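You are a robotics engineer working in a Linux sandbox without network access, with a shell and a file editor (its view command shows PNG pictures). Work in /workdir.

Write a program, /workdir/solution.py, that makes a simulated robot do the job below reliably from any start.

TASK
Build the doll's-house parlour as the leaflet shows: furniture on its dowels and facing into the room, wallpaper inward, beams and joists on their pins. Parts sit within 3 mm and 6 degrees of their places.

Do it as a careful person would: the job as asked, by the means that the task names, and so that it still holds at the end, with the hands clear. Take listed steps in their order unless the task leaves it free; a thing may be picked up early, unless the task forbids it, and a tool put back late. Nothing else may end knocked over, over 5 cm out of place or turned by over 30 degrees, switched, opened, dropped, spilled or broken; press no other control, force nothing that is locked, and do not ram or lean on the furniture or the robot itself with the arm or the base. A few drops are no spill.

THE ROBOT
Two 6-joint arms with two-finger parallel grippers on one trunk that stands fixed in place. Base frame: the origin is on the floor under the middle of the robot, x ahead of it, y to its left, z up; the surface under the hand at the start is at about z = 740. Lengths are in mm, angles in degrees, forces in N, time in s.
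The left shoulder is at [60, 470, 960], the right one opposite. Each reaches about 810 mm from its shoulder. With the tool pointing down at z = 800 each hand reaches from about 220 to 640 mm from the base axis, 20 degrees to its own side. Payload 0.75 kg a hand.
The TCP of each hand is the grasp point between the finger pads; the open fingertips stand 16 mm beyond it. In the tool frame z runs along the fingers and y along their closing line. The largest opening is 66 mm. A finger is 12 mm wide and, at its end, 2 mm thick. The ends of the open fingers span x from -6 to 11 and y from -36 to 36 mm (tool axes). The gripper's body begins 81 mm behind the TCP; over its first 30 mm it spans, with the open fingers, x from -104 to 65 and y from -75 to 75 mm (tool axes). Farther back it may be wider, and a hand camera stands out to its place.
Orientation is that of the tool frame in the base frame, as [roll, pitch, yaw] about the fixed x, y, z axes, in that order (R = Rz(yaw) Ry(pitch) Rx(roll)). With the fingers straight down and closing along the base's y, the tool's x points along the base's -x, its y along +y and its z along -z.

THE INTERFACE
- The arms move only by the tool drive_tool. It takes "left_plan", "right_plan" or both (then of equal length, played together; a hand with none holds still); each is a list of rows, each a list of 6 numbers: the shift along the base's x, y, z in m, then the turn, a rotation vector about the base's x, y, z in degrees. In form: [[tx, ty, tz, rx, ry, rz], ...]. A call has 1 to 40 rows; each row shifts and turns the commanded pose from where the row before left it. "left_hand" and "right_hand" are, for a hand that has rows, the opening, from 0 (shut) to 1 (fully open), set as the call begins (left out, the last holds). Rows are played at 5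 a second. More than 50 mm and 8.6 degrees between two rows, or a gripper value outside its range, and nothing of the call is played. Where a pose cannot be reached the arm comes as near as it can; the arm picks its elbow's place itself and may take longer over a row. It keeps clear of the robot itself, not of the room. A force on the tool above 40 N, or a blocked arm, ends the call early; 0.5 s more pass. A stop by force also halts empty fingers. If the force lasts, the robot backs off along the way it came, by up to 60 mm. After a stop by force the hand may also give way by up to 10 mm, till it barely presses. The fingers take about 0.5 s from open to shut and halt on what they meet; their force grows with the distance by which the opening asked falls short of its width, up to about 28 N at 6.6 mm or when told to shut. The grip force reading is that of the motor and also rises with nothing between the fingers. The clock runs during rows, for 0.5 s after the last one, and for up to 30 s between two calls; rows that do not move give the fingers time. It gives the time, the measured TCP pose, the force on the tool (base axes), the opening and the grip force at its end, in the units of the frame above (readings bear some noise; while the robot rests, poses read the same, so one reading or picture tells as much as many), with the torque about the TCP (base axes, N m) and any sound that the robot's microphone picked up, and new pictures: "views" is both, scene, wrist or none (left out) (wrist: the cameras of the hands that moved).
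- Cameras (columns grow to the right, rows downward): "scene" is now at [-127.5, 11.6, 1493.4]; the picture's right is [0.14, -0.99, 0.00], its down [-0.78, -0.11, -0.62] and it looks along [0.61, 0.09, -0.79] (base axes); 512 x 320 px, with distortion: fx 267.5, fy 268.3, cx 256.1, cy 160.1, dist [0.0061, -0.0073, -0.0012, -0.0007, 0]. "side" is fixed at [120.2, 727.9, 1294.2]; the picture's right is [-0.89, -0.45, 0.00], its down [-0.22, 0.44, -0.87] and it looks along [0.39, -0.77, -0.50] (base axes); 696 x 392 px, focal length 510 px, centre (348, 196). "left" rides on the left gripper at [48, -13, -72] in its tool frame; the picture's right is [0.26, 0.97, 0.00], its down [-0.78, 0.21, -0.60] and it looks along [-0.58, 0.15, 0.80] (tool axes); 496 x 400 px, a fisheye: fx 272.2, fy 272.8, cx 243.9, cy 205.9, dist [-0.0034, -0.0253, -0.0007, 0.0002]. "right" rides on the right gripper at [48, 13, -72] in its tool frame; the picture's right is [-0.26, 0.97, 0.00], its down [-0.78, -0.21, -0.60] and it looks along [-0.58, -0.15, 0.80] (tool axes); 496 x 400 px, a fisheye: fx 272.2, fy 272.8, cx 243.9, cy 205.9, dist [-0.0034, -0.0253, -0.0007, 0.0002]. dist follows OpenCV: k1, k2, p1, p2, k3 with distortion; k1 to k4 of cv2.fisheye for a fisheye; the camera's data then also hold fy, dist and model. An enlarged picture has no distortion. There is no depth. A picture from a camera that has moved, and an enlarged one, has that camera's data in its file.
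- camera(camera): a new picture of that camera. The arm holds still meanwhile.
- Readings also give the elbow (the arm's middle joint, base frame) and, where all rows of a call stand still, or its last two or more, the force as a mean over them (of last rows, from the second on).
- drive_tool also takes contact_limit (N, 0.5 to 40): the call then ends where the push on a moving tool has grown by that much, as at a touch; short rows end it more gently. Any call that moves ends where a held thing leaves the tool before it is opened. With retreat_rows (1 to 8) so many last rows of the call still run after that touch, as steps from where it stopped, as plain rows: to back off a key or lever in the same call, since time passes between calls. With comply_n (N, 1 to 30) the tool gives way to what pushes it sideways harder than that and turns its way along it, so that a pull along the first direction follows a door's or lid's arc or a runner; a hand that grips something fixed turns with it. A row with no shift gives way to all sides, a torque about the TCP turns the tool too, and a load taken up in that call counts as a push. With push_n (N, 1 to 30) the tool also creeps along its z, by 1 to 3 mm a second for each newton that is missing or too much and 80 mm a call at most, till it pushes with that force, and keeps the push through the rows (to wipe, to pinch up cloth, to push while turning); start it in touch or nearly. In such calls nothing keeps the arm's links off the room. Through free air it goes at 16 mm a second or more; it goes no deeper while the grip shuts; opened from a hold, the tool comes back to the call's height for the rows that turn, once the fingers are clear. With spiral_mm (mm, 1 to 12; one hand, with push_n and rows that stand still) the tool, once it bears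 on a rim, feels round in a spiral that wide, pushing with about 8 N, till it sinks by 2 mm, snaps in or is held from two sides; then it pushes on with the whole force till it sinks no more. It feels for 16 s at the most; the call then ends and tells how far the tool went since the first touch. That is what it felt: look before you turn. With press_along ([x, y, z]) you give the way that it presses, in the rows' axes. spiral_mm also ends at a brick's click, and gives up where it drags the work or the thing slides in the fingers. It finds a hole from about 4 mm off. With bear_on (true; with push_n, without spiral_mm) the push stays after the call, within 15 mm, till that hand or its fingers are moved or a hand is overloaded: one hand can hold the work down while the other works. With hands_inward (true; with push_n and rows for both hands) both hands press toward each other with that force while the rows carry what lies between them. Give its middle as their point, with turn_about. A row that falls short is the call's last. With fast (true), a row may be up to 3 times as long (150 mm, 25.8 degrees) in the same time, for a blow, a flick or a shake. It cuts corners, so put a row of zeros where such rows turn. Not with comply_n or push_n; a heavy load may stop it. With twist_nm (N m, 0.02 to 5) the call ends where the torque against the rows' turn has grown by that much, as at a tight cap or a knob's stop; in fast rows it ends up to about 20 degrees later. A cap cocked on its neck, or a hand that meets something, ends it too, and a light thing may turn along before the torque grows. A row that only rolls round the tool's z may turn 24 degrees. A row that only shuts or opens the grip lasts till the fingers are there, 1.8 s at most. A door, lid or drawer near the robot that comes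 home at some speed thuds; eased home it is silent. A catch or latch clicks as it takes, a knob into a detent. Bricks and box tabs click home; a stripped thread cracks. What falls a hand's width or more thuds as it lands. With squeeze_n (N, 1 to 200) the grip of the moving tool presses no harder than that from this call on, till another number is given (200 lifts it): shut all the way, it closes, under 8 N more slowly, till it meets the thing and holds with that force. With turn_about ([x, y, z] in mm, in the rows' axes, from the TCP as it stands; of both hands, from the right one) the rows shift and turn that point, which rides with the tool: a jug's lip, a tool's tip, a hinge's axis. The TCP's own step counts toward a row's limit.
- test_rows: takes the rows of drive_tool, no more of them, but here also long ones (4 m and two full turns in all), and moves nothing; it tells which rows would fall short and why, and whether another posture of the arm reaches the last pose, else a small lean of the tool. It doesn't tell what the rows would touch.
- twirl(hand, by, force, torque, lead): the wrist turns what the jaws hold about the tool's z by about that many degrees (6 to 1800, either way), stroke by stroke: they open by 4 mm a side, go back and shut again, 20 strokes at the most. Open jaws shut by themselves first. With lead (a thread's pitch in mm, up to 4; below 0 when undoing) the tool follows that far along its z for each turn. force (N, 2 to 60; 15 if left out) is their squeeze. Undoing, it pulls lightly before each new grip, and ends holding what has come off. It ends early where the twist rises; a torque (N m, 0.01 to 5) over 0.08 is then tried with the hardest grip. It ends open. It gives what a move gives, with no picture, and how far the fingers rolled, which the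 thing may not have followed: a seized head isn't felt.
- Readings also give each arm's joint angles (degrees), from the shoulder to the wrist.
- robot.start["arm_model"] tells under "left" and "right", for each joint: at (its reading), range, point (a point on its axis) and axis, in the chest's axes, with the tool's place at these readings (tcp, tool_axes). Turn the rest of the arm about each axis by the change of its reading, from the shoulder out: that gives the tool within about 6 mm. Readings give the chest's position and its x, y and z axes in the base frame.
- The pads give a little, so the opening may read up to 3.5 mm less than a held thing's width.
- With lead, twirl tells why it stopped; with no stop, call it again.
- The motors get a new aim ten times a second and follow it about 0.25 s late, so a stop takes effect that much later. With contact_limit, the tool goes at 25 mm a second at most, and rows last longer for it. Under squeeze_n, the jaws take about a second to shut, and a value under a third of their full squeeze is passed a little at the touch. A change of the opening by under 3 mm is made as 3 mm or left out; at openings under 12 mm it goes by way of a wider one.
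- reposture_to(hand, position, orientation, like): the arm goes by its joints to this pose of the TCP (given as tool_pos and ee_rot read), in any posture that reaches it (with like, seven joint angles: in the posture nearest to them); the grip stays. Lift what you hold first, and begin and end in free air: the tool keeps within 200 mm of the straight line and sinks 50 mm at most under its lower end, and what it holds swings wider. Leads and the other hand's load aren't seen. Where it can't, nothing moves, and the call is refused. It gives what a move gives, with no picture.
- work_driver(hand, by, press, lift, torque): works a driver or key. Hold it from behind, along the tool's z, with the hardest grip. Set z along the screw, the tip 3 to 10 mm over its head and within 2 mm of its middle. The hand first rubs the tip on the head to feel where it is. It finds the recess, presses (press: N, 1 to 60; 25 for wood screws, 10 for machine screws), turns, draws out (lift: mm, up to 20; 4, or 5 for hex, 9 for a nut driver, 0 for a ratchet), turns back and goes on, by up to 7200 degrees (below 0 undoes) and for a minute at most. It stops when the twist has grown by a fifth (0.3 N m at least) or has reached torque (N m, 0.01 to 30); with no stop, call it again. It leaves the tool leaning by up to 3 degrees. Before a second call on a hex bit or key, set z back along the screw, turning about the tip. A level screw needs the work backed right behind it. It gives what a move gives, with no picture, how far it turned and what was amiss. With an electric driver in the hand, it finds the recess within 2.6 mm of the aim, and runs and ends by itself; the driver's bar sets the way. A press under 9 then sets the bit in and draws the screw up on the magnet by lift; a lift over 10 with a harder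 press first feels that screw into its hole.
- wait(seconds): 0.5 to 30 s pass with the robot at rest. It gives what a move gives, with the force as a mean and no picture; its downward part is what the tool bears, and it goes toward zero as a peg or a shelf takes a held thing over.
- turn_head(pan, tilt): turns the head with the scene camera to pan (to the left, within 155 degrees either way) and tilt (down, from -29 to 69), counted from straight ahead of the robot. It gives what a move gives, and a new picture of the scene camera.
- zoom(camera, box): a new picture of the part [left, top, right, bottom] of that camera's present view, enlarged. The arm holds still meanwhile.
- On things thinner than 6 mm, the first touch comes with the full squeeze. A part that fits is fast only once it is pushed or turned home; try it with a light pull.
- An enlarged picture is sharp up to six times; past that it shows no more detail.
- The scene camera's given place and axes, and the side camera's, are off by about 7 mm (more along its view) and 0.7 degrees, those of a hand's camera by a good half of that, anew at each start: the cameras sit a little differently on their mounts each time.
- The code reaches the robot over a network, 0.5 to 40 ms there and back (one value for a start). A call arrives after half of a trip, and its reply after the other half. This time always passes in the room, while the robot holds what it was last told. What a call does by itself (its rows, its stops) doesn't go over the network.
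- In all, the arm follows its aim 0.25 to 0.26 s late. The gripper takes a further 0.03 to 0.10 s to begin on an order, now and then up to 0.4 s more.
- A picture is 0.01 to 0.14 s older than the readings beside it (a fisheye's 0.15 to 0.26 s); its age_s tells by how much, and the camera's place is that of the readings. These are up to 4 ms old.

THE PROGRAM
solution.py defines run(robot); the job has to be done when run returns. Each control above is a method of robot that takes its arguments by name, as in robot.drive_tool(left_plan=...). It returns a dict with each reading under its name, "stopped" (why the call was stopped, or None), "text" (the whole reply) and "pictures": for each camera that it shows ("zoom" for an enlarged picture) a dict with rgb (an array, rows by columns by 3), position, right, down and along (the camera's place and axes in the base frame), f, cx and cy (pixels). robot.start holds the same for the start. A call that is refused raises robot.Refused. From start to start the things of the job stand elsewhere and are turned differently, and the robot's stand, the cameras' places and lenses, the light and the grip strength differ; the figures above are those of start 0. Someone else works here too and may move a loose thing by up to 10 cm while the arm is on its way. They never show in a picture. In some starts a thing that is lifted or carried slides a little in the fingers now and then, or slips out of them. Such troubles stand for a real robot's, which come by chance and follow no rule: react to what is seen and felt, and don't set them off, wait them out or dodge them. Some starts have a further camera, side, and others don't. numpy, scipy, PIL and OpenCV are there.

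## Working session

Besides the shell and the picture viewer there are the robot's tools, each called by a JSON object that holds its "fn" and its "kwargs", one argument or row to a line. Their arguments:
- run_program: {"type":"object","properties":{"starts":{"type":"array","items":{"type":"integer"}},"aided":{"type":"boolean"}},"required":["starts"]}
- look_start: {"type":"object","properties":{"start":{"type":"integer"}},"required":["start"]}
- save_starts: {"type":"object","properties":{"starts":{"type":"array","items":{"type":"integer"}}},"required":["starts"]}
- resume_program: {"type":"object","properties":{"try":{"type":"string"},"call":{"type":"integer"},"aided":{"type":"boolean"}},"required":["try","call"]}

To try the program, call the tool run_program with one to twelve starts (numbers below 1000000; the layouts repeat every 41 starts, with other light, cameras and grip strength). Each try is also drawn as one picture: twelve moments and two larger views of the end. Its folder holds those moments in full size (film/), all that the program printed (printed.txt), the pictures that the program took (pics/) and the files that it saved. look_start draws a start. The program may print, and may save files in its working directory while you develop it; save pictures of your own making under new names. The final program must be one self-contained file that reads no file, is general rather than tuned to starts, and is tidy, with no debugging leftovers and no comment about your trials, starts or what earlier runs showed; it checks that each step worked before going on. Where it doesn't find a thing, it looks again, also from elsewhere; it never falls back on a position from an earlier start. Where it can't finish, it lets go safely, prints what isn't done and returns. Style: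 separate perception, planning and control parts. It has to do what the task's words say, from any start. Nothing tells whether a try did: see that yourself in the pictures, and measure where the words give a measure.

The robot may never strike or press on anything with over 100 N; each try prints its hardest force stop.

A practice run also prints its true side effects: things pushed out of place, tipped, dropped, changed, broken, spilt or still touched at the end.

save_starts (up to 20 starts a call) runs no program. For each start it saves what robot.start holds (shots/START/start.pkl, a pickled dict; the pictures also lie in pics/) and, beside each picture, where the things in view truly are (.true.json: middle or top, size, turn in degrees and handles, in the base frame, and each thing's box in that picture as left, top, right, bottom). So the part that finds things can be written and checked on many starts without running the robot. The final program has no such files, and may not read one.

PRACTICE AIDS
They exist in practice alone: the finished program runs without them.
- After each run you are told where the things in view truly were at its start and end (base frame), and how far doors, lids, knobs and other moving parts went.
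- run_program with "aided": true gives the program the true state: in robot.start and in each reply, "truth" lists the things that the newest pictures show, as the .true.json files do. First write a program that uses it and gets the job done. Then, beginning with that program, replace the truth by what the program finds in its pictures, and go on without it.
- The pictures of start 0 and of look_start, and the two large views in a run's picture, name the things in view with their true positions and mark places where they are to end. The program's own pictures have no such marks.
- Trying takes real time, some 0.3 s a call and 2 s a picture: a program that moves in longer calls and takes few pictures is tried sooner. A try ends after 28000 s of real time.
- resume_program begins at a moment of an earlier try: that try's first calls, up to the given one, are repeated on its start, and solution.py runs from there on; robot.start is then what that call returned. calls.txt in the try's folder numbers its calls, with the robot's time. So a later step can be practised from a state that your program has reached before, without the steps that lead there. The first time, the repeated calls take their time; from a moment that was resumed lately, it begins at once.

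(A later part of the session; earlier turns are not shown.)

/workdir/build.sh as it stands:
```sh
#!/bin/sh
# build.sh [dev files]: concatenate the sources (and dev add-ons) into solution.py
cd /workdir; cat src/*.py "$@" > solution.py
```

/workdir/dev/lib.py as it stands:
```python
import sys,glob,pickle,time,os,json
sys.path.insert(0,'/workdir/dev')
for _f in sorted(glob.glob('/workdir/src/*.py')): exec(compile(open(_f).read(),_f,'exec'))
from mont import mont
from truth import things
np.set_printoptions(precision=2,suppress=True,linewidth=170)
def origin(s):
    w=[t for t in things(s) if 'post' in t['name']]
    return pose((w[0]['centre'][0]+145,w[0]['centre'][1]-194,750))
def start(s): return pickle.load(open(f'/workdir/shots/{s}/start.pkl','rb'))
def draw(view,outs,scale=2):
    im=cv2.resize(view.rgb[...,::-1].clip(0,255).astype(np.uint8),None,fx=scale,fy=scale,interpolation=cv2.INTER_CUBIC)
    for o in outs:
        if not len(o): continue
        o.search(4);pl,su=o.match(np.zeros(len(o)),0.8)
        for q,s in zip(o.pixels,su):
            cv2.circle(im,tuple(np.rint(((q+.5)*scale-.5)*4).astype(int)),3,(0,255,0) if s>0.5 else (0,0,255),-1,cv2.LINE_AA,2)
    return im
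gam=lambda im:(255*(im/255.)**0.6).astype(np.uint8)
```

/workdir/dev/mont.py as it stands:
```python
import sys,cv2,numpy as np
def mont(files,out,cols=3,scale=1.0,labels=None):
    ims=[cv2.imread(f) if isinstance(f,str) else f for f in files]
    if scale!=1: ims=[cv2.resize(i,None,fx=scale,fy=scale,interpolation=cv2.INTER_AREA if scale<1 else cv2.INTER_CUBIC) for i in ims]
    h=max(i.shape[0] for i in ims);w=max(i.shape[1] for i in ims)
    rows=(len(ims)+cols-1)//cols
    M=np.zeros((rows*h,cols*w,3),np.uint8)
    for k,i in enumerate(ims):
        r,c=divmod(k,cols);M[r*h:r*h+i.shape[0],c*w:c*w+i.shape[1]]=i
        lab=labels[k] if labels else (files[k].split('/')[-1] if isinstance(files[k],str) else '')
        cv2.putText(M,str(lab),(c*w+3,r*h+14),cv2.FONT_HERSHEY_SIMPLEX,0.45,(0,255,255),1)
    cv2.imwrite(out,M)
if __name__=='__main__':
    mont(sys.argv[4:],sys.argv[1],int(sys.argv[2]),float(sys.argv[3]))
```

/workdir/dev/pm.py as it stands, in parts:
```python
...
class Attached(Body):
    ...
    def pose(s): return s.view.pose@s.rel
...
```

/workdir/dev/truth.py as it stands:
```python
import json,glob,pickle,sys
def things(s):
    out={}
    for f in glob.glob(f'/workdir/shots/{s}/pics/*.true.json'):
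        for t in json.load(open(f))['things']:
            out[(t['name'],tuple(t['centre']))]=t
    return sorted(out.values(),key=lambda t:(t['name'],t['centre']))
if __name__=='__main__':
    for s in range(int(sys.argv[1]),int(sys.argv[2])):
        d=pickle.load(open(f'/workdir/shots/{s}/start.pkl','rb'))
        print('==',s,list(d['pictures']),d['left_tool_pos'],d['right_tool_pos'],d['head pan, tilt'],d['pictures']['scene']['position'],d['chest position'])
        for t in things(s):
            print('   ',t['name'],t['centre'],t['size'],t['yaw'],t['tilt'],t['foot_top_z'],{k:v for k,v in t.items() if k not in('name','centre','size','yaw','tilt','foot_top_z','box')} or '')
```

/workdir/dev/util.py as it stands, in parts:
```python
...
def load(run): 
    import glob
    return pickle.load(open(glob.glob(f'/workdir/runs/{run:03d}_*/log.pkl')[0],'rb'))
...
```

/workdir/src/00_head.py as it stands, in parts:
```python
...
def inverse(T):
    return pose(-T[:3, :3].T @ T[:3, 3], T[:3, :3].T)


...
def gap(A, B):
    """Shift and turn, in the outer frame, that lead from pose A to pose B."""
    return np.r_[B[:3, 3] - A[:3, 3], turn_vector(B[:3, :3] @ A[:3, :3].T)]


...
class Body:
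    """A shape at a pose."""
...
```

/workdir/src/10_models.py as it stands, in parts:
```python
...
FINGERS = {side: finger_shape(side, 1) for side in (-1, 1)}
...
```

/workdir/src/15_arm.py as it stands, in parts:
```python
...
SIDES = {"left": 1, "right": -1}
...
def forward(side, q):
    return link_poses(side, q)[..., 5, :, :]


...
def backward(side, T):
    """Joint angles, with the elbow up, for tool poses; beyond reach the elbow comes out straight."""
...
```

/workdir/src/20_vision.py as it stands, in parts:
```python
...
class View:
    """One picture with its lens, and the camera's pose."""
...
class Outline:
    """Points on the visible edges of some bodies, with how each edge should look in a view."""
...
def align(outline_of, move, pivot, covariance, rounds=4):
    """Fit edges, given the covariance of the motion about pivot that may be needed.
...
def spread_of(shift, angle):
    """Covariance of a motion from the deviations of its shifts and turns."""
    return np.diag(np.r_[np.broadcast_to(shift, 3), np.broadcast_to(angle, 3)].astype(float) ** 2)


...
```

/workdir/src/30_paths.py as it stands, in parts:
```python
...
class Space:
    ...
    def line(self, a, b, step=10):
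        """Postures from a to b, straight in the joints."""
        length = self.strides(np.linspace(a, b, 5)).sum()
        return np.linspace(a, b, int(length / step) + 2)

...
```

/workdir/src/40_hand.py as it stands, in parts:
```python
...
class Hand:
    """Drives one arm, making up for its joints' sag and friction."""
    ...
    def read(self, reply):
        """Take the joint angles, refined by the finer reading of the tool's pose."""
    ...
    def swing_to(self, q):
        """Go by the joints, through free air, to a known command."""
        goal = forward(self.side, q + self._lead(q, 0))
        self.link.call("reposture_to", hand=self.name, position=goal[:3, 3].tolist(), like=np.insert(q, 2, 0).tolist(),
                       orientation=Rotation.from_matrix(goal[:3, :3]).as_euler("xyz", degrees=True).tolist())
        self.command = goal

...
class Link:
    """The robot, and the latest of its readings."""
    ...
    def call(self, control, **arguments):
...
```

View /workdir/v/m.png

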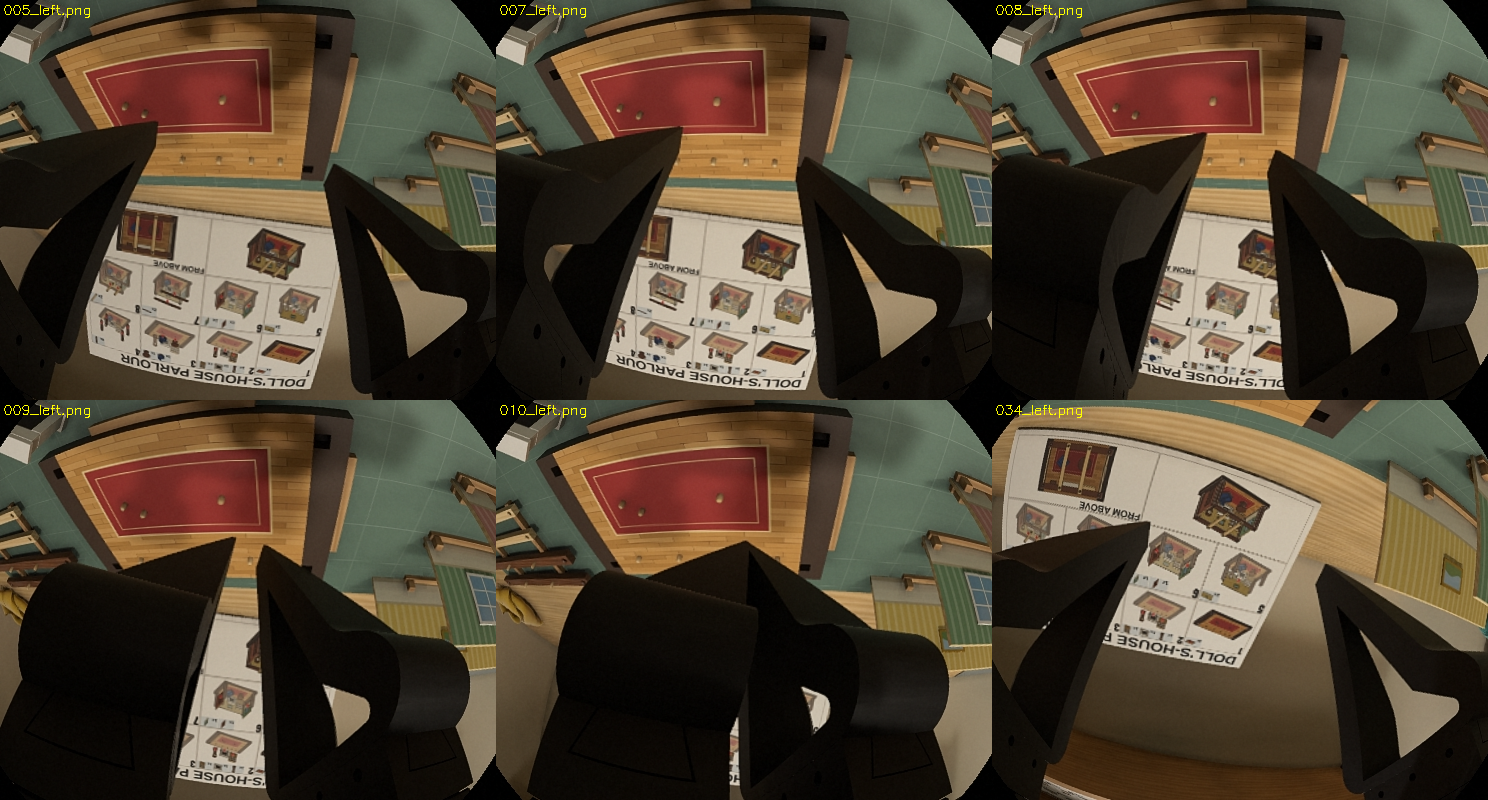

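```bash
cd /workdir; cat > dev/c1.py <<'E'
from lib import *
def rt(r,n): return pose(r[n+'_tool_pos'],Rotation.from_euler('xyz',r[n+'_ee_rot'],degrees=True).as_matrix())
def calib(L,n):
    vs=[]
    for r in L:
        v=View(r['pictures'][n]);v.pose=inverse(rt(r,n))@v.read_pose;v.op=r[n+'_opening'];vs.append(v)
    p0=vs[0].pose.copy()
    def move(M):
        for v in vs: v.pose=inverse(M)@v.pose
    f=align(lambda:[Outline(v,[Body('f',FINGERS[s],pose((0,s*v.op/2,0))) for s in(-1,1)],(),3) for v in vs],move,p0[:3,3],spread_of(3.5,.4),6)
    return gap(p0,vs[0].pose),f,vs
for s in(0,3,4):
    LOG=pickle.load(open(f'runs/011_start{s}/log.pkl','rb'))
    for n in SIDES:
        L=[l[1] for l in LOG if l[0]=='look' and l[2]==n]
        for sel in([1],[0],[1,2,3,4],[1,3],[2,4],[0,1,6,7]):
            t=time.time();g,f,vs=calib([L[i] for i in sel],n)
            print(s,n,sel,g,round(f.share,2),round(f.count),np.sqrt(np.diag(f.covariance)),[v.op for v in vs])
E
python dev/c1.py
```

```text
0 left [1] [-3.17  0.49 -0.06 -0.7  -0.47  0.13] 0.69 179 [0.13 0.26 0.18 0.13 0.11 0.09] [65.9]
0 left [0] [-2.71  0.69  0.05 -0.68 -0.44  0.15] 0.73 190 [0.12 0.26 0.17 0.13 0.1  0.09] [65.9]
0 left [1, 2, 3, 4] [-3.19  1.    0.05 -0.55 -0.31  0.27] 0.69 639 [0.07 0.11 0.12 0.06 0.06 0.05] [65.9, 44.9, 25.0, 10.1]
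0 left [1, 3] [-3.15  1.1  -0.09 -0.47 -0.35  0.31] 0.67 338 [0.1  0.14 0.15 0.08 0.09 0.06] [65.9, 25.0]
0 left [2, 4] [-3.26  0.77  0.22 -0.68 -0.27  0.17] 0.72 306 [0.11 0.16 0.19 0.09 0.09 0.08] [44.9, 10.1]
0 left [0, 1, 6, 7] [-3.    0.37 -0.12 -0.8  -0.5  -0.02] 0.63 658 [0.07 0.15 0.09 0.07 0.06 0.05] [65.9, 65.9, 65.9, 65.9]
0 right [1] [ 3.17  2.51  1.65 -0.44 -0.32  0.03] 0.74 199 [0.12 0.25 0.17 0.12 0.1  0.1 ] [65.9]
0 right [0] [ 2.49  2.68  2.08 -0.49 -0.29  0.  ] 0.79 214 [0.12 0.24 0.17 0.12 0.1  0.1 ] [65.9]
0 right [1, 2, 3, 4] [ 2.97  2.63  1.87 -0.38 -0.23  0.1 ] 0.68 679 [0.07 0.11 0.1  0.06 0.06 0.05] [65.9, 44.9, 25.0, 10.1]
0 right [1, 3] [ 3.04  2.79  1.73 -0.33 -0.26  0.13] 0.69 365 [0.09 0.15 0.14 0.08 0.08 0.07] [65.9, 25.0]
0 right [2, 4] [ 2.73  2.53  2.29 -0.41 -0.17  0.12] 0.68 321 [0.1  0.14 0.17 0.08 0.08 0.07] [44.9, 10.1]
0 right [0, 1, 6, 7] [ 3.31  2.47  0.35 -0.39 -0.24  0.08] 0.49 523 [0.08 0.17 0.11 0.08 0.07 0.07] [65.9, 65.9, 65.7, 65.7]
3 left [1] [ 8.32 -0.81 -2.72 -0.29  0.47  0.19] 0.72 179 [0.14 0.28 0.19 0.13 0.12 0.12] [66.1]
3 left [0] [ 8.52 -0.68 -2.34 -0.16  0.36  0.32] 0.77 194 [0.14 0.26 0.2  0.12 0.11 0.11] [66.1]
3 left [1, 2, 3, 4] [ 8.21 -0.81 -2.71 -0.33  0.53  0.22] 0.67 614 [0.08 0.11 0.12 0.06 0.07 0.05] [66.1, 45.1, 24.8, 10.1]
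3 left [1, 3] [ 8.18 -0.9  -2.73 -0.33  0.5   0.16] 0.66 324 [0.11 0.17 0.15 0.08 0.09 0.08] [66.1, 24.8]
3 left [2, 4] [ 8.39 -0.75 -2.74 -0.35  0.5   0.29] 0.68 296 [0.13 0.15 0.2  0.08 0.1  0.08] [45.1, 10.1]
3 left [0, 1, 6, 7] [ 8.38 -0.92 -2.58 -0.35  0.42  0.23] 0.69 693 [0.08 0.16 0.1  0.07 0.06 0.06] [66.1, 66.1, 66.1, 66.1]
3 right [1] [ 3.99 -2.92 -0.05  0.15  0.41  0.37] 0.74 197 [0.12 0.27 0.17 0.13 0.1  0.1 ] [66.1]
3 right [0] [ 4.25 -2.83  0.31  0.07  0.4   0.37] 0.75 200 [0.12 0.26 0.17 0.12 0.1  0.1 ] [66.1]
3 right [1, 2, 3, 4] [ 3.91 -3.1  -0.13  0.07  0.5   0.3 ] 0.72 718 [0.07 0.1  0.11 0.05 0.06 0.05] [66.1, 45.1, 24.8, 10.1]
3 right [1, 3] [ 3.93 -3.34 -0.1  -0.02  0.44  0.22] 0.7 367 [0.09 0.15 0.14 0.08 0.08 0.07] [66.1, 24.8]
3 right [2, 4] [ 3.99 -3.15 -0.33  0.04  0.53  0.25] 0.74 356 [0.11 0.15 0.17 0.08 0.08 0.08] [45.1, 10.1]
3 right [0, 1, 6, 7] [ 4.47 -2.79 -0.84  0.27  0.34  0.39] 0.53 562 [0.07 0.17 0.11 0.08 0.06 0.06] [66.1, 66.1, 65.8, 65.8]
4 left [1] [ 0.4   1.83 -4.4  -0.14  0.11  0.12] 0.68 166 [0.15 0.29 0.2  0.15 0.12 0.1 ] [65.9]
4 left [0] [ 0.5   1.84 -4.38 -0.08  0.11  0.12] 0.76 186 [0.13 0.28 0.19 0.14 0.11 0.1 ] [65.9]
4 left [1, 2, 3, 4] [ 0.2   2.87 -4.25  0.19  0.32  0.41] 0.69 613 [0.08 0.11 0.13 0.06 0.07 0.05] [65.9, 44.9, 25.0, 10.1]
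4 left [1, 3] [ 0.39  3.09 -4.46  0.31  0.23  0.52] 0.67 315 [0.11 0.16 0.16 0.09 0.1  0.06] [65.9, 25.0]
4 left [2, 4] [ 0.02  2.24 -3.95 -0.07  0.36  0.09] 0.72 299 [0.12 0.18 0.2  0.09 0.1  0.09] [44.9, 10.1]
4 left [0, 1, 6, 7] [ 0.26  1.68 -4.56 -0.2   0.13  0.08] 0.64 623 [0.08 0.16 0.1  0.08 0.07 0.06] [65.9, 65.9, 65.9, 65.9]
4 right [1] [ 6.28 -1.86 -3.44 -0.17  0.46 -0.5 ] 0.76 193 [0.13 0.28 0.18 0.13 0.11 0.11] [65.9]
4 right [0] [ 6.7  -1.03 -2.8  -0.17  0.39 -0.46] 0.77 195 [0.14 0.27 0.18 0.13 0.11 0.11] [65.9]
4 right [1, 2, 3, 4] [ 6.2  -2.27 -3.35 -0.35  0.53 -0.64] 0.75 719 [0.07 0.1  0.11 0.05 0.06 0.05] [65.9, 44.9, 25.0, 10.1]
4 right [1, 3] [ 6.22 -2.05 -3.38 -0.27  0.51 -0.57] 0.76 374 [0.1  0.15 0.15 0.08 0.08 0.07] [65.9, 25.0]
4 right [2, 4] [ 6.18 -2.36 -3.22 -0.37  0.53 -0.68] 0.76 348 [0.11 0.15 0.18 0.08 0.09 0.08] [44.9, 10.1]
4 right [0, 1, 6, 7] [ 6.64 -2.3  -3.37 -0.16  0.29 -0.68] 0.52 524 [0.08 0.18 0.11 0.08 0.07 0.07] [65.9, 65.9, 65.9, 65.9]
```

```bash
cd /workdir; python dev/truth.py 0 1; grep -n "" runs/011_start4/printed.txt | sed -n 1,60p; python - <<'E'
import pickle
L=pickle.load(open('/workdir/runs/011_start0/log.pkl','rb'))
r=L[1][1];print(r['text']);print({k:v for k,v in r.items() if k not in('pictures','text','truth')})
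E
```

```text
== 0 ['scene', 'right', 'left', 'side'] [316.4, 158.6, 1067.4] [313.1, -164.6, 1040.2] [8.3, 51.8] [-127.5   11.6 1493.4] [0.1, -0.1, 960.0]
    door wall panel [513.0, 292.0, 804.0] [119.0, 5.0, 108.0] -90.0 2 [750.0, 858.0] 
    long ceiling beam [614.0, -255.0, 767.0] [218.0, 18.0, 19.0] -90.0 0 [758.0, 777.0] 
    long ceiling beam [662.0, -255.0, 767.0] [218.0, 18.0, 19.0] -90.0 0 [758.0, 777.0] 
    long wall panel [656.0, 292.0, 804.0] [189.0, 6.0, 108.0] -90.0 2 [750.0, 858.0] 
    model armchair [444.0, -211.0, 772.0] [34.0, 32.0, 44.0] -165.0 0 [750.0, 794.0] 
    model dresser [442.0, -399.0, 779.0] [46.0, 18.0, 79.0] 26.0 0 [740.0, 819.0] 
    model fireplace [436.0, -81.0, 776.0] [56.0, 18.0, 52.0] 46.0 0 [750.0, 802.0] 
    model longcase clock [468.0, -332.0, 792.0] [22.0, 16.0, 85.0] -90.0 0 [750.0, 835.0] 
    pale ceiling joist [523.0, -255.0, 762.0] [148.0, 13.0, 9.0] -90.0 0 [758.0, 767.0] 
    pale ceiling joist [566.0, -256.0, 762.0] [148.0, 13.0, 9.0] -90.0 0 [758.0, 767.0] 
    round model table [380.0, -183.0, 766.0] [42.0, 42.0, 33.0] -89.0 0 [750.0, 783.0] 
    slotted corner post [415.0, 214.0, 819.0] [18.0, 18.0, 132.0] -90.0 0 [753.0, 885.0] 
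    slotted corner post [415.0, 266.0, 819.0] [18.0, 18.0, 132.0] -90.0 0 [753.0, 885.0] 
    slotted corner post [415.0, 318.0, 819.0] [18.0, 18.0, 132.0] -90.0 0 [753.0, 885.0] 
    slotted corner post [415.0, 370.0, 819.0] [18.0, 18.0, 132.0] -90.0 0 [753.0, 885.0] 
    window wall panel [587.0, 292.0, 804.0] [119.0, 7.0, 108.0] -90.0 2 [750.0, 858.0] 
1:[561.31  22.7  761.9 ] -0.3281070597855997
2:route 9 0.0 [43. 29. 61. -1. 81.  8.] [-2.52 -1.24  1.09  0.07  0.09 -0.31]
3: look [ 2.98  4.83 15.69  2.47 -1.13 -1.74] 0.51 387 0.5
4:route 4 0.0 [ 46.  35.  77. -15.  46.  34.] [ 2.   -0.15 -2.77 -0.11  0.03  0.01]
5: look [-3.02  2.34 -1.29 -0.19  0.13  0.06] 0.63 539 0.25
6: look [ 0.04 -0.1  -0.12 -0.04 -0.04 -0.  ] 0.61 525 0.12
7: look [ 0.08 -0.02  0.1  -0.02  0.01 -0.  ] 0.62 527 0.05
8: look [ 0.05  0.01 -0.02 -0.01  0.03  0.04] 0.61 513 0.06
9: look [-0.   -0.04  0.02 -0.01  0.02  0.  ] 0.58 489 0.07
10:route 4 0.01 [ 43.  35.  69. -15.  62.  49.] [-0.4  -0.04  1.53 -0.25 -0.38  0.16]
11: look [-1.49 -0.62  0.09  0.22  0.19 -0.08] 0.54 399 0.09
12:    [-1.9 -0.5  1.4] [ 0.5  1.2  1.3 -0.  -0.   0.1] [-0.5 -0.8  0.6  0.   0.1 -0. ]
13:    [-0.6 -0.6  2.6] [-0.9  1.3 -0.7  0.3  0.2  0.1] [ 1.8 -1.7  3.3 -0.3 -0.2  0.2]
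14:    [ 1.9 -1.1  5.3] [-0.5  0.2 -0.1 -0.1  0.2 -0. ] [ 0.7 -0.1  1.3 -0.  -0.  -0. ]
15:    [-1.1 -2.3  3.3] [ 1.7  1.3  0.7 -0.1  0.   0.1] [ 2.2  0.8  0.8 -0.1 -0.1 -0.1]
16:    [6.  3.2 2.8] [ 0.5 -0.4 -0.4  0.1 -0.1  0. ] [ 1.4 -0.2 -0.5 -0.2 -0.  -0. ]
17:    [ 3.  -0.8  1.5] [ 2.9  0.4 -0.9  0.1 -0.3  0. ] [-0.6  1.5 -2.6  0.6  0.4  0.1]
18:    [-3.   1.9 -0.6] [ 0.3 -2.1  0.7 -0.1 -0.2 -0. ] [-0.4 -2.   0.6 -0.1 -0.  -0.1]
19:    [-2.1 -4.3  2.6] [ 0.  -2.   0.9 -0.2 -0.2 -0.1] [-0.7  0.8 -0.7  0.2  0.4 -0.1]
20:[-0.07 -0.1   0.03 -0.06  0.15 -0.06]
21:route 6 0.04 [ 46.  44.  73. -67.  40.  91.] [-1.17 -0.91  0.7  -0.26  0.01 -0.18]
22: look [-1.49 -0.54 -1.82 -0.01 -0.31  0.06] 0.57 312 0.12
23:    [-2.6 -1.3 -0.6] [ 0.8  1.2  0.3  0.4 -0.   0.2] [ 0.   1.  -2.1  0.2  0.   0. ]
24:    [-2.   2.  -0.1] [ 0.7  1.7 -1.1  0.2 -0.  -0. ] [ 1.3  0.2  0.3 -0.1 -0.1 -0.1]
25:    [ 2.  -0.9  2.3] [ 0.6  0.8 -0.6 -0.2  0.1  0.2] [ 0.7  1.4 -0.2  0.2 -0.   0.2]
26:    [3.5 2.2 1.8] [ 0.9  2.3 -1.3  0.2  0.1  0.3] [ 0.5 -0.1  0.3 -0.2  0.1 -0. ]
27:    [ 0.6 -0.5  2.3] [ 0.7  1.   0.7  0.2 -0.1  0.2] [ 0.5 -0.1  0.5 -0.   0.   0. ]
28:    [-1.8 -0.7  2.5] [-0.1  0.4 -1.1  0.1 -0.   0.1] [-0.4 -0.  -1.2  0.2  0.1 -0.2]
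29:    [1.4 0.5 0.8] [ 1.  -1.   1.7 -0.4 -0.3  0.1] [ 0.5 -0.1  0.5 -0.1 -0.2  0.1]
30:    [-2.7  1.6  2.5] [-1.4  0.1 -1.2  0.2 -0.   0. ] [-1.5 -0.  -1.3  0.2  0.1  0. ]
31:[-0.09 -0.09 -0.02 -0.06  0.05 -0.08]
32:route 15 0.04 [ 17.  46.  59.  63.  68. -96.] [ 1.86 -2.22 -0.33  0.16 -0.29 -0.17]
33: look [ 3.68  2.03  0.94 -0.47  0.29  0.36] 0.54 410 0.17
34:    [ 6.1 -0.1  1.3] [ 1.1  2.  -1.7 -0.1  0.1  0.3] [ 1.2  2.  -0.6  0.1  0.   0.1]
35:    [-0.8  0.8  1.4] [-1.5  0.5  1.3  0.  -0.1 -0.3] [ 0.5  0.5  0.6 -0.  -0.2  0.4]
36:    [ 3.  -0.5  2.6] [-0.8 -0.  -1.7  0.1  0.1 -0.2] [-0.7 -0.1 -0.8 -0.2 -0.  -0.1]
37:    [-3.9  0.2  1.2] [-0.1  1.   1.2  0.  -0.1  0.3] [-1.4  0.3  0.4 -0.1  0.1 -0.2]
38:    [3.1 2.3 2.4] [-0.3  1.9  1.3 -0.   0.   0.2] [ 0.4  1.   1.4  0.2 -0.3  0.1]
39:    [0.6 0.4 3.4] [ 0.6 -0.2 -0.3 -0.1  0.1  0.1] [ 0.6 -0.3  0.  -0.1 -0.1  0. ]
40:    [-2.4  2.   2. ] [ 0.9  0.2  0.1  0.  -0.1  0.2] [ 0.9  0.1  0.1  0.  -0.1  0.2]
41:    [2.6 0.1 2.1] [-0.4  1.2  1.2  0.1 -0.2 -0.1] [-0.1  0.7 -0.4  0.   0.  -0.1]
42:[-0.11 -0.04 -0.07 -0.09 -0.03 -0.09]
43:route 11 0.0 [ -2. -17. 111.  -0.  85.  -2.] [ 1.29  1.2   0.1   0.05 -0.12  0.  ]
44:route 11 0.01 [46. 36. 51. -2. 83. 12.] [-3.13  1.06  0.88 -0.09  0.12  0.17]
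45: look [-6.71 -2.37 -2.35  2.99  0.96 -1.99] 0.57 445 0.92
46:route 4 0.01 [ 49.  44.  60. -14.  54.  34.] [-0.29  1.1  -3.18 -0.2  -0.08  0.14]
47: look [-1.15  2.39 -2.01  0.38 -0.17  0.19] 0.68 562 0.17
48: look [-0.16 -0.14 -0.1  -0.05  0.02  0.03] 0.66 547 0.14
49: look [ 0.01 -0.01 -0.01 -0.    0.    0.01] 0.66 549 0.06
50: look [ 0.09 -0.01  0.    0.    0.05  0.02] 0.65 537 0.1
51: look [ 0.04  0.04  0.05 -0.02  0.01 -0.01] 0.63 515 0.06
52:route 2 0.01 [ 46.  44.  52. -15.  70.  49.] [ 1.04 -2.87  2.59  0.05 -0.07 -0.39]
53: look [-0.83  2.09  0.08  0.13 -0.09 -0.01] 0.6 456 0.11
54:    [ 0.3 -0.8  2.8] [ 0.8  0.1 -0.1  0.1 -0.1 -0. ] [ 0.8  0.1 -0.   0.1 -0.1  0. ]
55:    [ 1.6 -0.4  2. ] [ 1.7 -0.5  1.1  0.1 -0.2 -0.1] [ 1.6 -0.1  1.   0.2 -0.1  0.1]
56:    [-1.6 -1.6  3. ] [ 1.3  0.8  1.3  0.  -0.   0. ] [ 1.7  1.8  0.3  0.3 -0.2  0.2]
57:    [7.3 3.7 2.3] [ 1.3 -1.7 -3.2 -0.1  0.3 -0.1] [ 0.3 -1.5 -1.7 -0.3  0.1 -0.1]
58:    [-4.5 -0.5  0.3] [-0.3  0.4 -0.5  0.1 -0.2 -0.1] [-1.8 -1.  -1.  -0.3  0.3 -0.2]
59:    [ 1.7 -0.9  1. ] [-0.6 -1.7 -2.3 -0.2  0.3  0.1] [0.8 0.2 2.7 0.1 0.  0. ]
60:    [-1.2 -3.8  4.7] [-0.9  1.5  0.8  0.   0.1  0.1] [ 0.8  1.8  1.1  0.3 -0.3  0.2]
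time: 8.1
left_tool_pos: [459.1, 103.0, 986.2]
left_ee_rot: [180.0, 9.8, 144.1]
left_contact_force: [-2.3, 1.3, -0.9]
left_ft_torque: [-0.02, -0.05, -0.02]
left_opening: 65.9
left_gripper_force: 0.1
left_joint angles: [43.0, 31.8, 0.0, 58.4, -1.2, 80.2, 7.2]
left_elbow: [212.0, 328.1, 1184.2]
right_tool_pos: [331.1, -479.1, 1039.4]
right_ee_rot: [180.0, -0.3, 180.0]
right_contact_force: [1.4, 0.2, 1.0]
right_ft_torque: [-0.03, 0.03, -0.03]
right_opening: 65.9
right_gripper_force: 0.0
right_joint angles: [-1.9, -16.2, 0.0, 111.1, 0.0, 85.4, -2.0]
right_elbow: [33.0, -469.0, 1265.0]
left joints allow a turn about the tool's z of: [180.0, -160.0]
chest position: [0.1, -0.1, 960.0]
chest axes: [[1.0, 0.0, 0.0], [0.0, 1.0, 0.0], [0.0, 0.0, 1.0]]
head pan, tilt: [0.1, 46.1]
{'stopped': None, 'time': 8.1, 'left_tool_pos': [459.1, 103.0, 986.2], 'left_ee_rot': [180.0, 9.8, 144.1], 'left_contact_force': [-2.3, 1.3, -0.9], 'left_ft_torque': [-0.02, -0.05, -0.02], 'left_opening': 65.9, 'left_gripper_force': 0.1, 'left_joint angles': [43.0, 31.8, 0.0, 58.4, -1.2, 80.2, 7.2], 'left_elbow': [212.0, 328.1, 1184.2], 'right_tool_pos': [331.1, -479.1, 1039.4], 'right_ee_rot': [180.0, -0.3, 180.0], 'right_contact_force': [1.4, 0.2, 1.0], 'right_ft_torque': [-0.03, 0.03, -0.03], 'right_opening': 65.9, 'right_gripper_force': 0.0, 'right_joint angles': [-1.9, -16.2, 0.0, 111.1, 0.0, 85.4, -2.0], 'right_elbow': [33.0, -469.0, 1265.0], "left joints allow a turn about the tool's z of": [180.0, -160.0], 'chest position': [0.1, -0.1, 960.0], 'chest axes': [[1.0, 0.0, 0.0], [0.0, 1.0, 0.0], [0.0, 0.0, 1.0]], 'head pan, tilt': [0.1, 46.1]}
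```

```bash
cd /workdir; cat > dev/x2.py <<'E'

# ---------------- experiment ----------------
import pickle,time
def run(robot):
    link=Link(robot);hands=[Hand(link,n) for n in SIDES];LOG=[]
    for h in hands: link.listeners.append(h.read)
    Q=[np.array([20,25,70,-40,50,60.]),np.array([10,40,50,40,70,-60.])]
    for h,q in zip(hands,Q): h.swing_to(q)
    base=[backward(h.side,h.command) for h in hands]
    def play(offs,tag):
        kw={}
        for h,b in zip(hands,base):
            rows=[]
            for o in offs:
                g=forward(h.side,b+o);rows.append((gap(h.command,g)*(.001,.001,.001,1,1,1)).tolist());h.command=g
            kw[h.name+'_plan']=rows
        r=link.call('drive_tool',**kw)
        LOG.append((tag,r['time'],np.array(offs),[h.q-q for h,q in zip(hands,Q)]))
    one=np.ones(6)
    play([0*one]*3,'zero')
    play([-2*one]*5,'A');play([-1.5*one],'A')
    for v in np.arange(-1.5,2,.04): play([v*one],'A')
    for v in np.arange(2,-2,-.08): play([v*one],'A')
    sc=np.array([1,2,1,.5,.5,.8])
    rng=np.random.default_rng(0)
    for k in range(36):
        t=rng.uniform(-.4,.4,6);mode=k%3
        n,rep=[(12,1),(12,2),(30,1)][mode]
        A=np.linspace(.9,0.1,n)
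        play([t+sc*a*(-1)**i for i,a in enumerate(A) for _ in range(rep)]+[t],'D%d'%mode)
    for k in range(6):
        play([(-1)**k*1.5*one],'S')
        for i in range(5): play([(-1)**k*1.5*one],'S')
    pickle.dump(LOG,open('log.pkl','wb'))
E
./build.sh dev/x2.py
```

```text
(no output)
```

{"fn": "run_program", "kwargs": {
  "starts": [0,4],
  "aided": true
}}

```text
start 0: the program crashed; ended at 108 s after 144 calls; force stops 0; side effects: none; picture: runs/012_start0/film.png
truly, at the start (base frame, mm): model fireplace middle [436.0, -81.0, 776.0], turned 46.0 degrees; model dresser middle [442.0, -399.0, 779.0], turned 26.0 degrees; model longcase clock middle [468.0, -332.0, 792.0], turned -90.0 degrees; round model table middle [380.0, -183.0, 766.0], turned -89.0 degrees; model armchair middle [444.0, -211.0, 772.0], turned -165.0 degrees; slotted corner post middle [415.0, 370.0, 819.0], turned -90.0 degrees; slotted corner post middle [415.0, 318.0, 819.0], turned -90.0 degrees; slotted corner post middle [415.0, 266.0, 819.0], turned -90.0 degrees; slotted corner post middle [415.0, 214.0, 819.0], turned -90.0 degrees; long wall panel middle [656.0, 292.0, 804.0], turned -90.0 degrees; window wall panel middle [587.0, 292.0, 804.0], turned -90.0 degrees; door wall panel middle [513.0, 292.0, 804.0], turned -90.0 degrees; long ceiling beam middle [662.0, -255.0, 767.0], turned -90.0 degrees; pale ceiling joist middle [566.0, -256.0, 762.0], turned -90.0 degrees; long ceiling beam middle [614.0, -255.0, 767.0], turned -90.0 degrees; pale ceiling joist middle [523.0, -255.0, 762.0], turned -90.0 degrees
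truly, at the end (base frame, mm): model fireplace middle [436.0, -81.0, 776.0], turned 46.0 degrees; model dresser middle [442.0, -399.0, 779.0], turned 26.0 degrees; model longcase clock middle [468.0, -332.0, 792.0], turned -90.0 degrees; round model table middle [380.0, -183.0, 766.0], turned -89.0 degrees; model armchair middle [444.0, -211.0, 772.0], turned -165.0 degrees; slotted corner post middle [415.0, 370.0, 819.0], turned -90.0 degrees; slotted corner post middle [415.0, 318.0, 819.0], turned -90.0 degrees; slotted corner post middle [415.0, 266.0, 819.0], turned -90.0 degrees; slotted corner post middle [415.0, 214.0, 819.0], turned -90.0 degrees; long wall panel middle [656.0, 292.0, 804.0], turned -90.0 degrees; window wall panel middle [587.0, 292.0, 804.0], turned -90.0 degrees; door wall panel middle [513.0, 292.0, 804.0], turned -90.0 degrees; long ceiling beam middle [662.0, -255.0, 767.0], turned -90.0 degrees; pale ceiling joist middle [566.0, -256.0, 762.0], turned -90.0 degrees; long ceiling beam middle [614.0, -255.0, 767.0], turned -90.0 degrees; pale ceiling joist middle [523.0, -255.0, 762.0], turned -90.0 degrees
Traceback (most recent call last):
  File "solution.py", line 1121, in run
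    play([t+sc*a*(-1)**i for i,a in enumerate(A) for _ in range(rep)]+[t],'D%d'%mode)
    ~~~~^^^^^^^^^^^^^^^^^^^^^^^^^^^^^^^^^^^^^^^^^^^^^^^^^^^^^^^^^^^^^^^^^^^^^^^^^^^^^
  File "solution.py", line 1108, in play
    r=link.call('drive_tool',**kw)
  File "solution.py", line 1087, in call
    raise Trouble(f"{control} was refused: {refusal}") from None
<run_path>.Trouble: drive_tool was refused: row 1 steps farther than a row can; nothing moved

start 4: the program crashed; ended at 111 s after 144 calls; force stops 0; side effects: none; picture: runs/012_start4/film.png
truly, at the start (base frame, mm): model fireplace middle [381.0, -15.0, 776.0], turned -85.0 degrees; model dresser middle [477.0, -230.0, 789.0], turned -84.0 degrees; model longcase clock middle [468.0, -332.0, 792.0], turned -90.0 degrees; round model table middle [409.0, -112.0, 766.0], turned 142.0 degrees; model armchair middle [471.0, -411.0, 762.0], turned 62.0 degrees; slotted corner post middle [415.0, 370.0, 819.0], turned -90.0 degrees; slotted corner post middle [415.0, 318.0, 819.0], turned -90.0 degrees; slotted corner post middle [415.0, 266.0, 819.0], turned -90.0 degrees; slotted corner post middle [415.0, 214.0, 819.0], turned -90.0 degrees; long wall panel middle [656.0, 292.0, 804.0], turned -90.0 degrees; window wall panel middle [587.0, 292.0, 804.0], turned -90.0 degrees; door wall panel middle [513.0, 292.0, 804.0], turned -90.0 degrees; long ceiling beam middle [662.0, -255.0, 767.0], turned -90.0 degrees; pale ceiling joist middle [566.0, -256.0, 762.0], turned -90.0 degrees; long ceiling beam middle [614.0, -255.0, 767.0], turned -90.0 degrees; pale ceiling joist middle [524.0, -255.0, 762.0], turned -90.0 degrees
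truly, at the end (base frame, mm): model fireplace middle [381.0, -15.0, 776.0], turned -85.0 degrees; model dresser middle [477.0, -230.0, 789.0], turned -84.0 degrees; model longcase clock middle [468.0, -332.0, 792.0], turned -90.0 degrees; round model table middle [409.0, -112.0, 766.0], turned 142.0 degrees; model armchair middle [471.0, -411.0, 762.0], turned 62.0 degrees; slotted corner post middle [415.0, 370.0, 819.0], turned -90.0 degrees; slotted corner post middle [415.0, 318.0, 819.0], turned -90.0 degrees; slotted corner post middle [415.0, 266.0, 819.0], turned -90.0 degrees; slotted corner post middle [415.0, 214.0, 819.0], turned -90.0 degrees; long wall panel middle [656.0, 292.0, 804.0], turned -90.0 degrees; window wall panel middle [587.0, 292.0, 804.0], turned -90.0 degrees; door wall panel middle [513.0, 292.0, 804.0], turned -90.0 degrees; long ceiling beam middle [662.0, -255.0, 767.0], turned -90.0 degrees; pale ceiling joist middle [566.0, -256.0, 762.0], turned -90.0 degrees; long ceiling beam middle [614.0, -255.0, 767.0], turned -90.0 degrees; pale ceiling joist middle [524.0, -255.0, 762.0], turned -90.0 degrees
Traceback (most recent call last):
  File "solution.py", line 1121, in run
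    play([t+sc*a*(-1)**i for i,a in enumerate(A) for _ in range(rep)]+[t],'D%d'%mode)
    ~~~~^^^^^^^^^^^^^^^^^^^^^^^^^^^^^^^^^^^^^^^^^^^^^^^^^^^^^^^^^^^^^^^^^^^^^^^^^^^^^
  File "solution.py", line 1108, in play
    r=link.call('drive_tool',**kw)
  File "solution.py", line 1087, in call
    raise Trouble(f"{control} was refused: {refusal}") from None
<run_path>.Trouble: drive_tool was refused: row 1 steps farther than a row can; nothing moved
```

```bash
cd /workdir; python - <<'E'
s=open('dev/x2.py').read()
s=s.replace("r=link.call('drive_tool',**kw)","r=link.call('drive_tool',fast=tag[0] in 'DS',**kw)")
s=s.replace("        LOG.append((tag,r['time'],np.array(offs),[h.q-q for h,q in zip(hands,Q)]))","        LOG.append((tag,r['time'],np.array(offs),[h.q-q for h,q in zip(hands,Q)]));pickle.dump(LOG,open('log.pkl','wb'))")
s=s.replace("    sc=np.array","    play([-one,0*one],'Z')\n    sc=np.array")
open('dev/x2.py','w').write(s)
E
./build.sh dev/x2.py
```

```text
(no output)
```

{"fn": "run_program", "kwargs": {
  "starts": [0,4],
  "aided": true
}}

```text
start 0: the program ran to its end; ended at 321 s after 216 calls; force stops 0; side effects: none; picture: runs/013_start0/film.png
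truly, at the start (base frame, mm): model fireplace middle [436.0, -81.0, 776.0], turned 46.0 degrees; model dresser middle [442.0, -399.0, 779.0], turned 26.0 degrees; model longcase clock middle [468.0, -332.0, 792.0], turned -90.0 degrees; round model table middle [380.0, -183.0, 766.0], turned -89.0 degrees; model armchair middle [444.0, -211.0, 772.0], turned -165.0 degrees; slotted corner post middle [415.0, 370.0, 819.0], turned -90.0 degrees; slotted corner post middle [415.0, 318.0, 819.0], turned -90.0 degrees; slotted corner post middle [415.0, 266.0, 819.0], turned -90.0 degrees; slotted corner post middle [415.0, 214.0, 819.0], turned -90.0 degrees; long wall panel middle [656.0, 292.0, 804.0], turned -90.0 degrees; window wall panel middle [587.0, 292.0, 804.0], turned -90.0 degrees; door wall panel middle [513.0, 292.0, 804.0], turned -90.0 degrees; long ceiling beam middle [662.0, -255.0, 767.0], turned -90.0 degrees; pale ceiling joist middle [566.0, -256.0, 762.0], turned -90.0 degrees; long ceiling beam middle [614.0, -255.0, 767.0], turned -90.0 degrees; pale ceiling joist middle [523.0, -255.0, 762.0], turned -90.0 degrees
truly, at the end (base frame, mm): model fireplace middle [436.0, -81.0, 776.0], turned 46.0 degrees; model dresser middle [442.0, -399.0, 779.0], turned 26.0 degrees; model longcase clock middle [468.0, -332.0, 792.0], turned -90.0 degrees; round model table middle [380.0, -183.0, 766.0], turned -89.0 degrees; model armchair middle [444.0, -211.0, 772.0], turned -165.0 degrees; slotted corner post middle [415.0, 370.0, 819.0], turned -90.0 degrees; slotted corner post middle [415.0, 318.0, 819.0], turned -90.0 degrees; slotted corner post middle [415.0, 266.0, 819.0], turned -90.0 degrees; slotted corner post middle [415.0, 214.0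, 819.0], turned -90.0 degrees; long wall panel middle [656.0, 292.0, 804.0], turned -90.0 degrees; window wall panel middle [587.0, 292.0, 804.0], turned -90.0 degrees; door wall panel middle [513.0, 292.0, 804.0], turned -90.0 degrees; long ceiling beam middle [662.0, -255.0, 767.0], turned -90.0 degrees; pale ceiling joist middle [566.0, -256.0, 762.0], turned -90.0 degrees; long ceiling beam middle [614.0, -255.0, 767.0], turned -90.0 degrees; pale ceiling joist middle [523.0, -255.0, 762.0], turned -90.0 degrees

start 4: the program ran to its end; ended at 326 s after 216 calls; force stops 0; side effects: none; picture: runs/013_start4/film.png
truly, at the start (base frame, mm): model fireplace middle [381.0, -15.0, 776.0], turned -85.0 degrees; model dresser middle [477.0, -230.0, 789.0], turned -84.0 degrees; model longcase clock middle [468.0, -332.0, 792.0], turned -90.0 degrees; round model table middle [409.0, -112.0, 766.0], turned 142.0 degrees; model armchair middle [471.0, -411.0, 762.0], turned 62.0 degrees; slotted corner post middle [415.0, 370.0, 819.0], turned -90.0 degrees; slotted corner post middle [415.0, 318.0, 819.0], turned -90.0 degrees; slotted corner post middle [415.0, 266.0, 819.0], turned -90.0 degrees; slotted corner post middle [415.0, 214.0, 819.0], turned -90.0 degrees; long wall panel middle [656.0, 292.0, 804.0], turned -90.0 degrees; window wall panel middle [587.0, 292.0, 804.0], turned -90.0 degrees; door wall panel middle [513.0, 292.0, 804.0], turned -90.0 degrees; long ceiling beam middle [662.0, -255.0, 767.0], turned -90.0 degrees; pale ceiling joist middle [566.0, -256.0, 762.0], turned -90.0 degrees; long ceiling beam middle [614.0, -255.0, 767.0], turned -90.0 degrees; pale ceiling joist middle [524.0, -255.0, 762.0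], turned -90.0 degrees
truly, at the end (base frame, mm): model fireplace middle [381.0, -15.0, 776.0], turned -85.0 degrees; model dresser middle [477.0, -230.0, 789.0], turned -84.0 degrees; model longcase clock middle [468.0, -332.0, 792.0], turned -90.0 degrees; round model table middle [409.0, -112.0, 766.0], turned 142.0 degrees; model armchair middle [471.0, -411.0, 762.0], turned 62.0 degrees; slotted corner post middle [415.0, 370.0, 819.0], turned -90.0 degrees; slotted corner post middle [415.0, 318.0, 819.0], turned -90.0 degrees; slotted corner post middle [415.0, 266.0, 819.0], turned -90.0 degrees; slotted corner post middle [415.0, 214.0, 819.0], turned -90.0 degrees; long wall panel middle [656.0, 292.0, 804.0], turned -90.0 degrees; window wall panel middle [587.0, 292.0, 804.0], turned -90.0 degrees; door wall panel middle [513.0, 292.0, 804.0], turned -90.0 degrees; long ceiling beam middle [662.0, -255.0, 767.0], turned -90.0 degrees; pale ceiling joist middle [566.0, -256.0, 762.0], turned -90.0 degrees; long ceiling beam middle [614.0, -255.0, 767.0], turned -90.0 degrees; pale ceiling joist middle [524.0, -255.0, 762.0], turned -90.0 degrees
```

```bash
cd /workdir; python -c "import matplotlib; print(matplotlib.__version__)"; cat > dev/plot.py <<'E'
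import numpy as np,cv2
COL=[(0,0,220),(0,150,0),(220,0,0),(0,140,200),(160,0,160),(120,120,0),(0,0,0)]
def plot(series,w=500,h=300,title='',xl=None,yl=None,dots=True,lines=True):
    im=np.full((h,w,3),255,np.uint8)
    xs=np.concatenate([s[0] for s in series]);ys=np.concatenate([s[1] for s in series])
    xl=xl or (xs.min(),xs.max());yl=yl or (ys.min(),ys.max())
    P=lambda x,y:(int(35+(x-xl[0])/(xl[1]-xl[0]+1e-9)*(w-40)),int(h-15-(y-yl[0])/(yl[1]-yl[0]+1e-9)*(h-35)))
    def ticks(l):
        st=10**np.floor(np.log10((l[1]-l[0]+1e-9)/4));st*=5 if (l[1]-l[0])/st>20 else 2 if (l[1]-l[0])/st>10 else 1
        return np.arange(np.ceil(l[0]/st)*st,l[1],st)
    for t in ticks(xl): cv2.line(im,P(t,yl[0]),P(t,yl[1]),(225,225,225));cv2.putText(im,'%g'%round(t,4),(P(t,0)[0]-8,h-3),0,.33,(0,0,0))
    for t in ticks(yl): cv2.line(im,P(xl[0],t),P(xl[1],t),(225,225,225));cv2.putText(im,'%g'%round(t,4),(0,P(0,t)[1]+3),0,.33,(0,0,0))
    for k,s in enumerate(series):
        pts=[P(x,y) for x,y in zip(s[0],s[1])]
        if lines: cv2.polylines(im,[np.array(pts)],False,COL[k%7],1,cv2.LINE_AA)
        if dots:
            for p in pts: cv2.circle(im,p,1 if lines else 2,COL[k%7],-1)
    cv2.putText(im,title,(40,12),0,.45,(0,0,0));return im
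E
cat > dev/c2.py <<'E'
from lib import *
from plot import *
ims=[]
Ls=[pickle.load(open(f'runs/013_start{s}/log.pkl','rb')) for s in(0,4)]
for j in range(6):
    se=[]
    for L in Ls:
        A=[l for l in L if l[0]=='A'][2:]
        for h in(0,1):
            c=np.array([l[2][-1,j] for l in A]);q=np.array([l[3][h][j] for l in A]);se.append((np.arange(len(c)),c-q))
    ims.append(plot(se,750,300,'J%d cmd-q'%(j+1)))
mont(ims,'v/m.png',2,labels=[' ']*6)
for L in Ls:
  for h in(0,1):
    for m in('D0','D1','D2'):
        e=np.array([l[3][h]-l[2][-1] for l in L if l[0]==m]);print(h,m,e.mean(0),e.std(0))
    S=np.array([l[2][-1]-l[3][h] for l in L if l[0]=='S']);print(S[12:24].T)
E
python dev/c2.py
```

```text
0 D0 [ 0.15  0.07 -0.58  0.51  0.71 -0.74] [0.14 0.13 0.28 0.16 0.15 0.23]
0 D1 [ 0.13  0.19 -0.79  0.49  0.69 -0.77] [0.07 0.18 0.29 0.14 0.18 0.2 ]
0 D2 [ 0.14  0.07 -0.58  0.67  0.63 -0.82] [0.11 0.12 0.16 0.16 0.19 0.17]
[[-0.28 -0.31 -0.3  -0.31 -0.3  -0.3  -0.43 -0.4  -0.4  -0.4  -0.39 -0.38]
 [ 1.22  1.22  1.21  1.19  1.18  1.17  0.01  0.02  0.03  0.03  0.03  0.08]
 [ 0.65  0.56  0.54  0.53  0.52  0.5  -0.68 -0.5  -0.47 -0.4  -0.37 -0.38]
 [-0.17 -0.3  -0.3  -0.28 -0.28 -0.32 -0.52 -0.52 -0.49 -0.51 -0.5  -0.49]
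 [-0.59 -0.66 -0.65 -0.68 -0.68 -0.69 -0.99 -1.   -0.98 -1.   -1.   -0.95]
 [ 0.78  0.78  0.78  0.76  0.76  0.76  0.04  0.18  0.18  0.18  0.18  0.2 ]]
1 D0 [ 0.11 -0.16 -0.02 -0.06  0.07 -0.11] [0.07 0.3  0.37 0.11 0.32 0.12]
1 D1 [ 0.06 -0.16  0.01 -0.02 -0.08 -0.2 ] [0.07 0.27 0.41 0.11 0.22 0.24]
1 D2 [ 0.09 -0.15  0.05  0.04 -0.01 -0.21] [0.07 0.14 0.26 0.06 0.25 0.08]
[[-0.   -0.03 -0.03 -0.04 -0.03 -0.03  0.03  0.07  0.06  0.05  0.06  0.05]
 [ 1.7   1.72  1.71  1.69  1.67  1.67  0.38  0.44  0.46  0.5   0.51  0.5 ]
 [-0.51 -0.87 -0.88 -0.87 -0.87 -0.89 -1.97 -1.95 -1.92 -1.97 -1.95 -1.92]
 [ 0.27  0.15  0.15  0.17  0.18  0.18 -0.35 -0.23 -0.2  -0.19 -0.23 -0.22]
 [ 0.3   0.34  0.34  0.3   0.31  0.33  0.12  0.4   0.4   0.37  0.35  0.4 ]
 [ 0.66  0.66  0.66  0.6   0.61  0.58  0.02  0.19  0.17  0.16  0.2   0.19]]
0 D0 [ 0.16  0.14 -0.63  0.58  0.66 -0.72] [0.15 0.22 0.2  0.14 0.2  0.13]
0 D1 [ 0.15  0.07 -0.55  0.47  0.6  -0.71] [0.11 0.26 0.56 0.19 0.2  0.31]
0 D2 [ 0.13  0.11 -0.6   0.48  0.71 -0.72] [0.12 0.11 0.21 0.16 0.16 0.19]
[[-0.57 -0.57 -0.55 -0.58 -0.58 -0.58 -0.38 -0.38 -0.38 -0.37 -0.39 -0.39]
 [ 0.68  0.67  0.66  0.66  0.67  0.67 -0.24 -0.12 -0.09 -0.07 -0.1  -0.09]
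 [ 1.24  1.21  1.21  1.19  1.15  1.12  0.35  0.29  0.27  0.27  0.33  0.34]
 [-0.46 -0.47 -0.5  -0.5  -0.48 -0.48 -0.62 -0.39 -0.39 -0.41 -0.41 -0.37]
 [-0.8  -0.8  -0.81 -0.88 -0.85 -0.86 -1.28 -1.03 -1.03 -1.   -0.98 -0.99]
 [ 0.69  0.68  0.69  0.68  0.7   0.69  0.57  0.59  0.59  0.6   0.6   0.57]]
1 D0 [ 0.07 -0.25 -0.05 -0.1   0.21 -0.11] [0.1  0.25 0.36 0.09 0.14 0.17]
1 D1 [ 0.05 -0.2  -0.13 -0.14  0.12 -0.12] [0.09 0.31 0.42 0.08 0.21 0.22]
1 D2 [ 0.08 -0.29  0.02 -0.06  0.22 -0.21] [0.08 0.21 0.3  0.1  0.21 0.12]
[[-0.37 -0.34 -0.33 -0.33 -0.33 -0.32  0.42  0.41  0.41  0.42  0.41  0.39]
 [ 1.73  1.52  1.51  1.5   1.5   1.49 -1.06 -1.05 -1.03 -1.05 -1.03 -1.  ]
 [-0.88 -0.9  -0.9  -0.9  -0.9  -0.89  0.04  0.11  0.15  0.21  0.22  0.24]
 [ 0.08  0.   -0.02 -0.02 -0.02 -0.   -0.45 -0.41 -0.4  -0.42 -0.43 -0.41]
 [ 0.4   0.09  0.09  0.1   0.1   0.1  -0.49 -0.49 -0.51 -0.46 -0.46 -0.46]
 [ 0.79  0.78  0.75  0.76  0.76  0.71  0.18  0.18  0.16  0.19  0.18  0.19]]Traceback (most recent call last):
  File "<string>", line 1, in <module>
    import matplotlib; print(matplotlib.__version__)
    ^^^^^^^^^^^^^^^^^
ModuleNotFoundError: No module named 'matplotlib'
```

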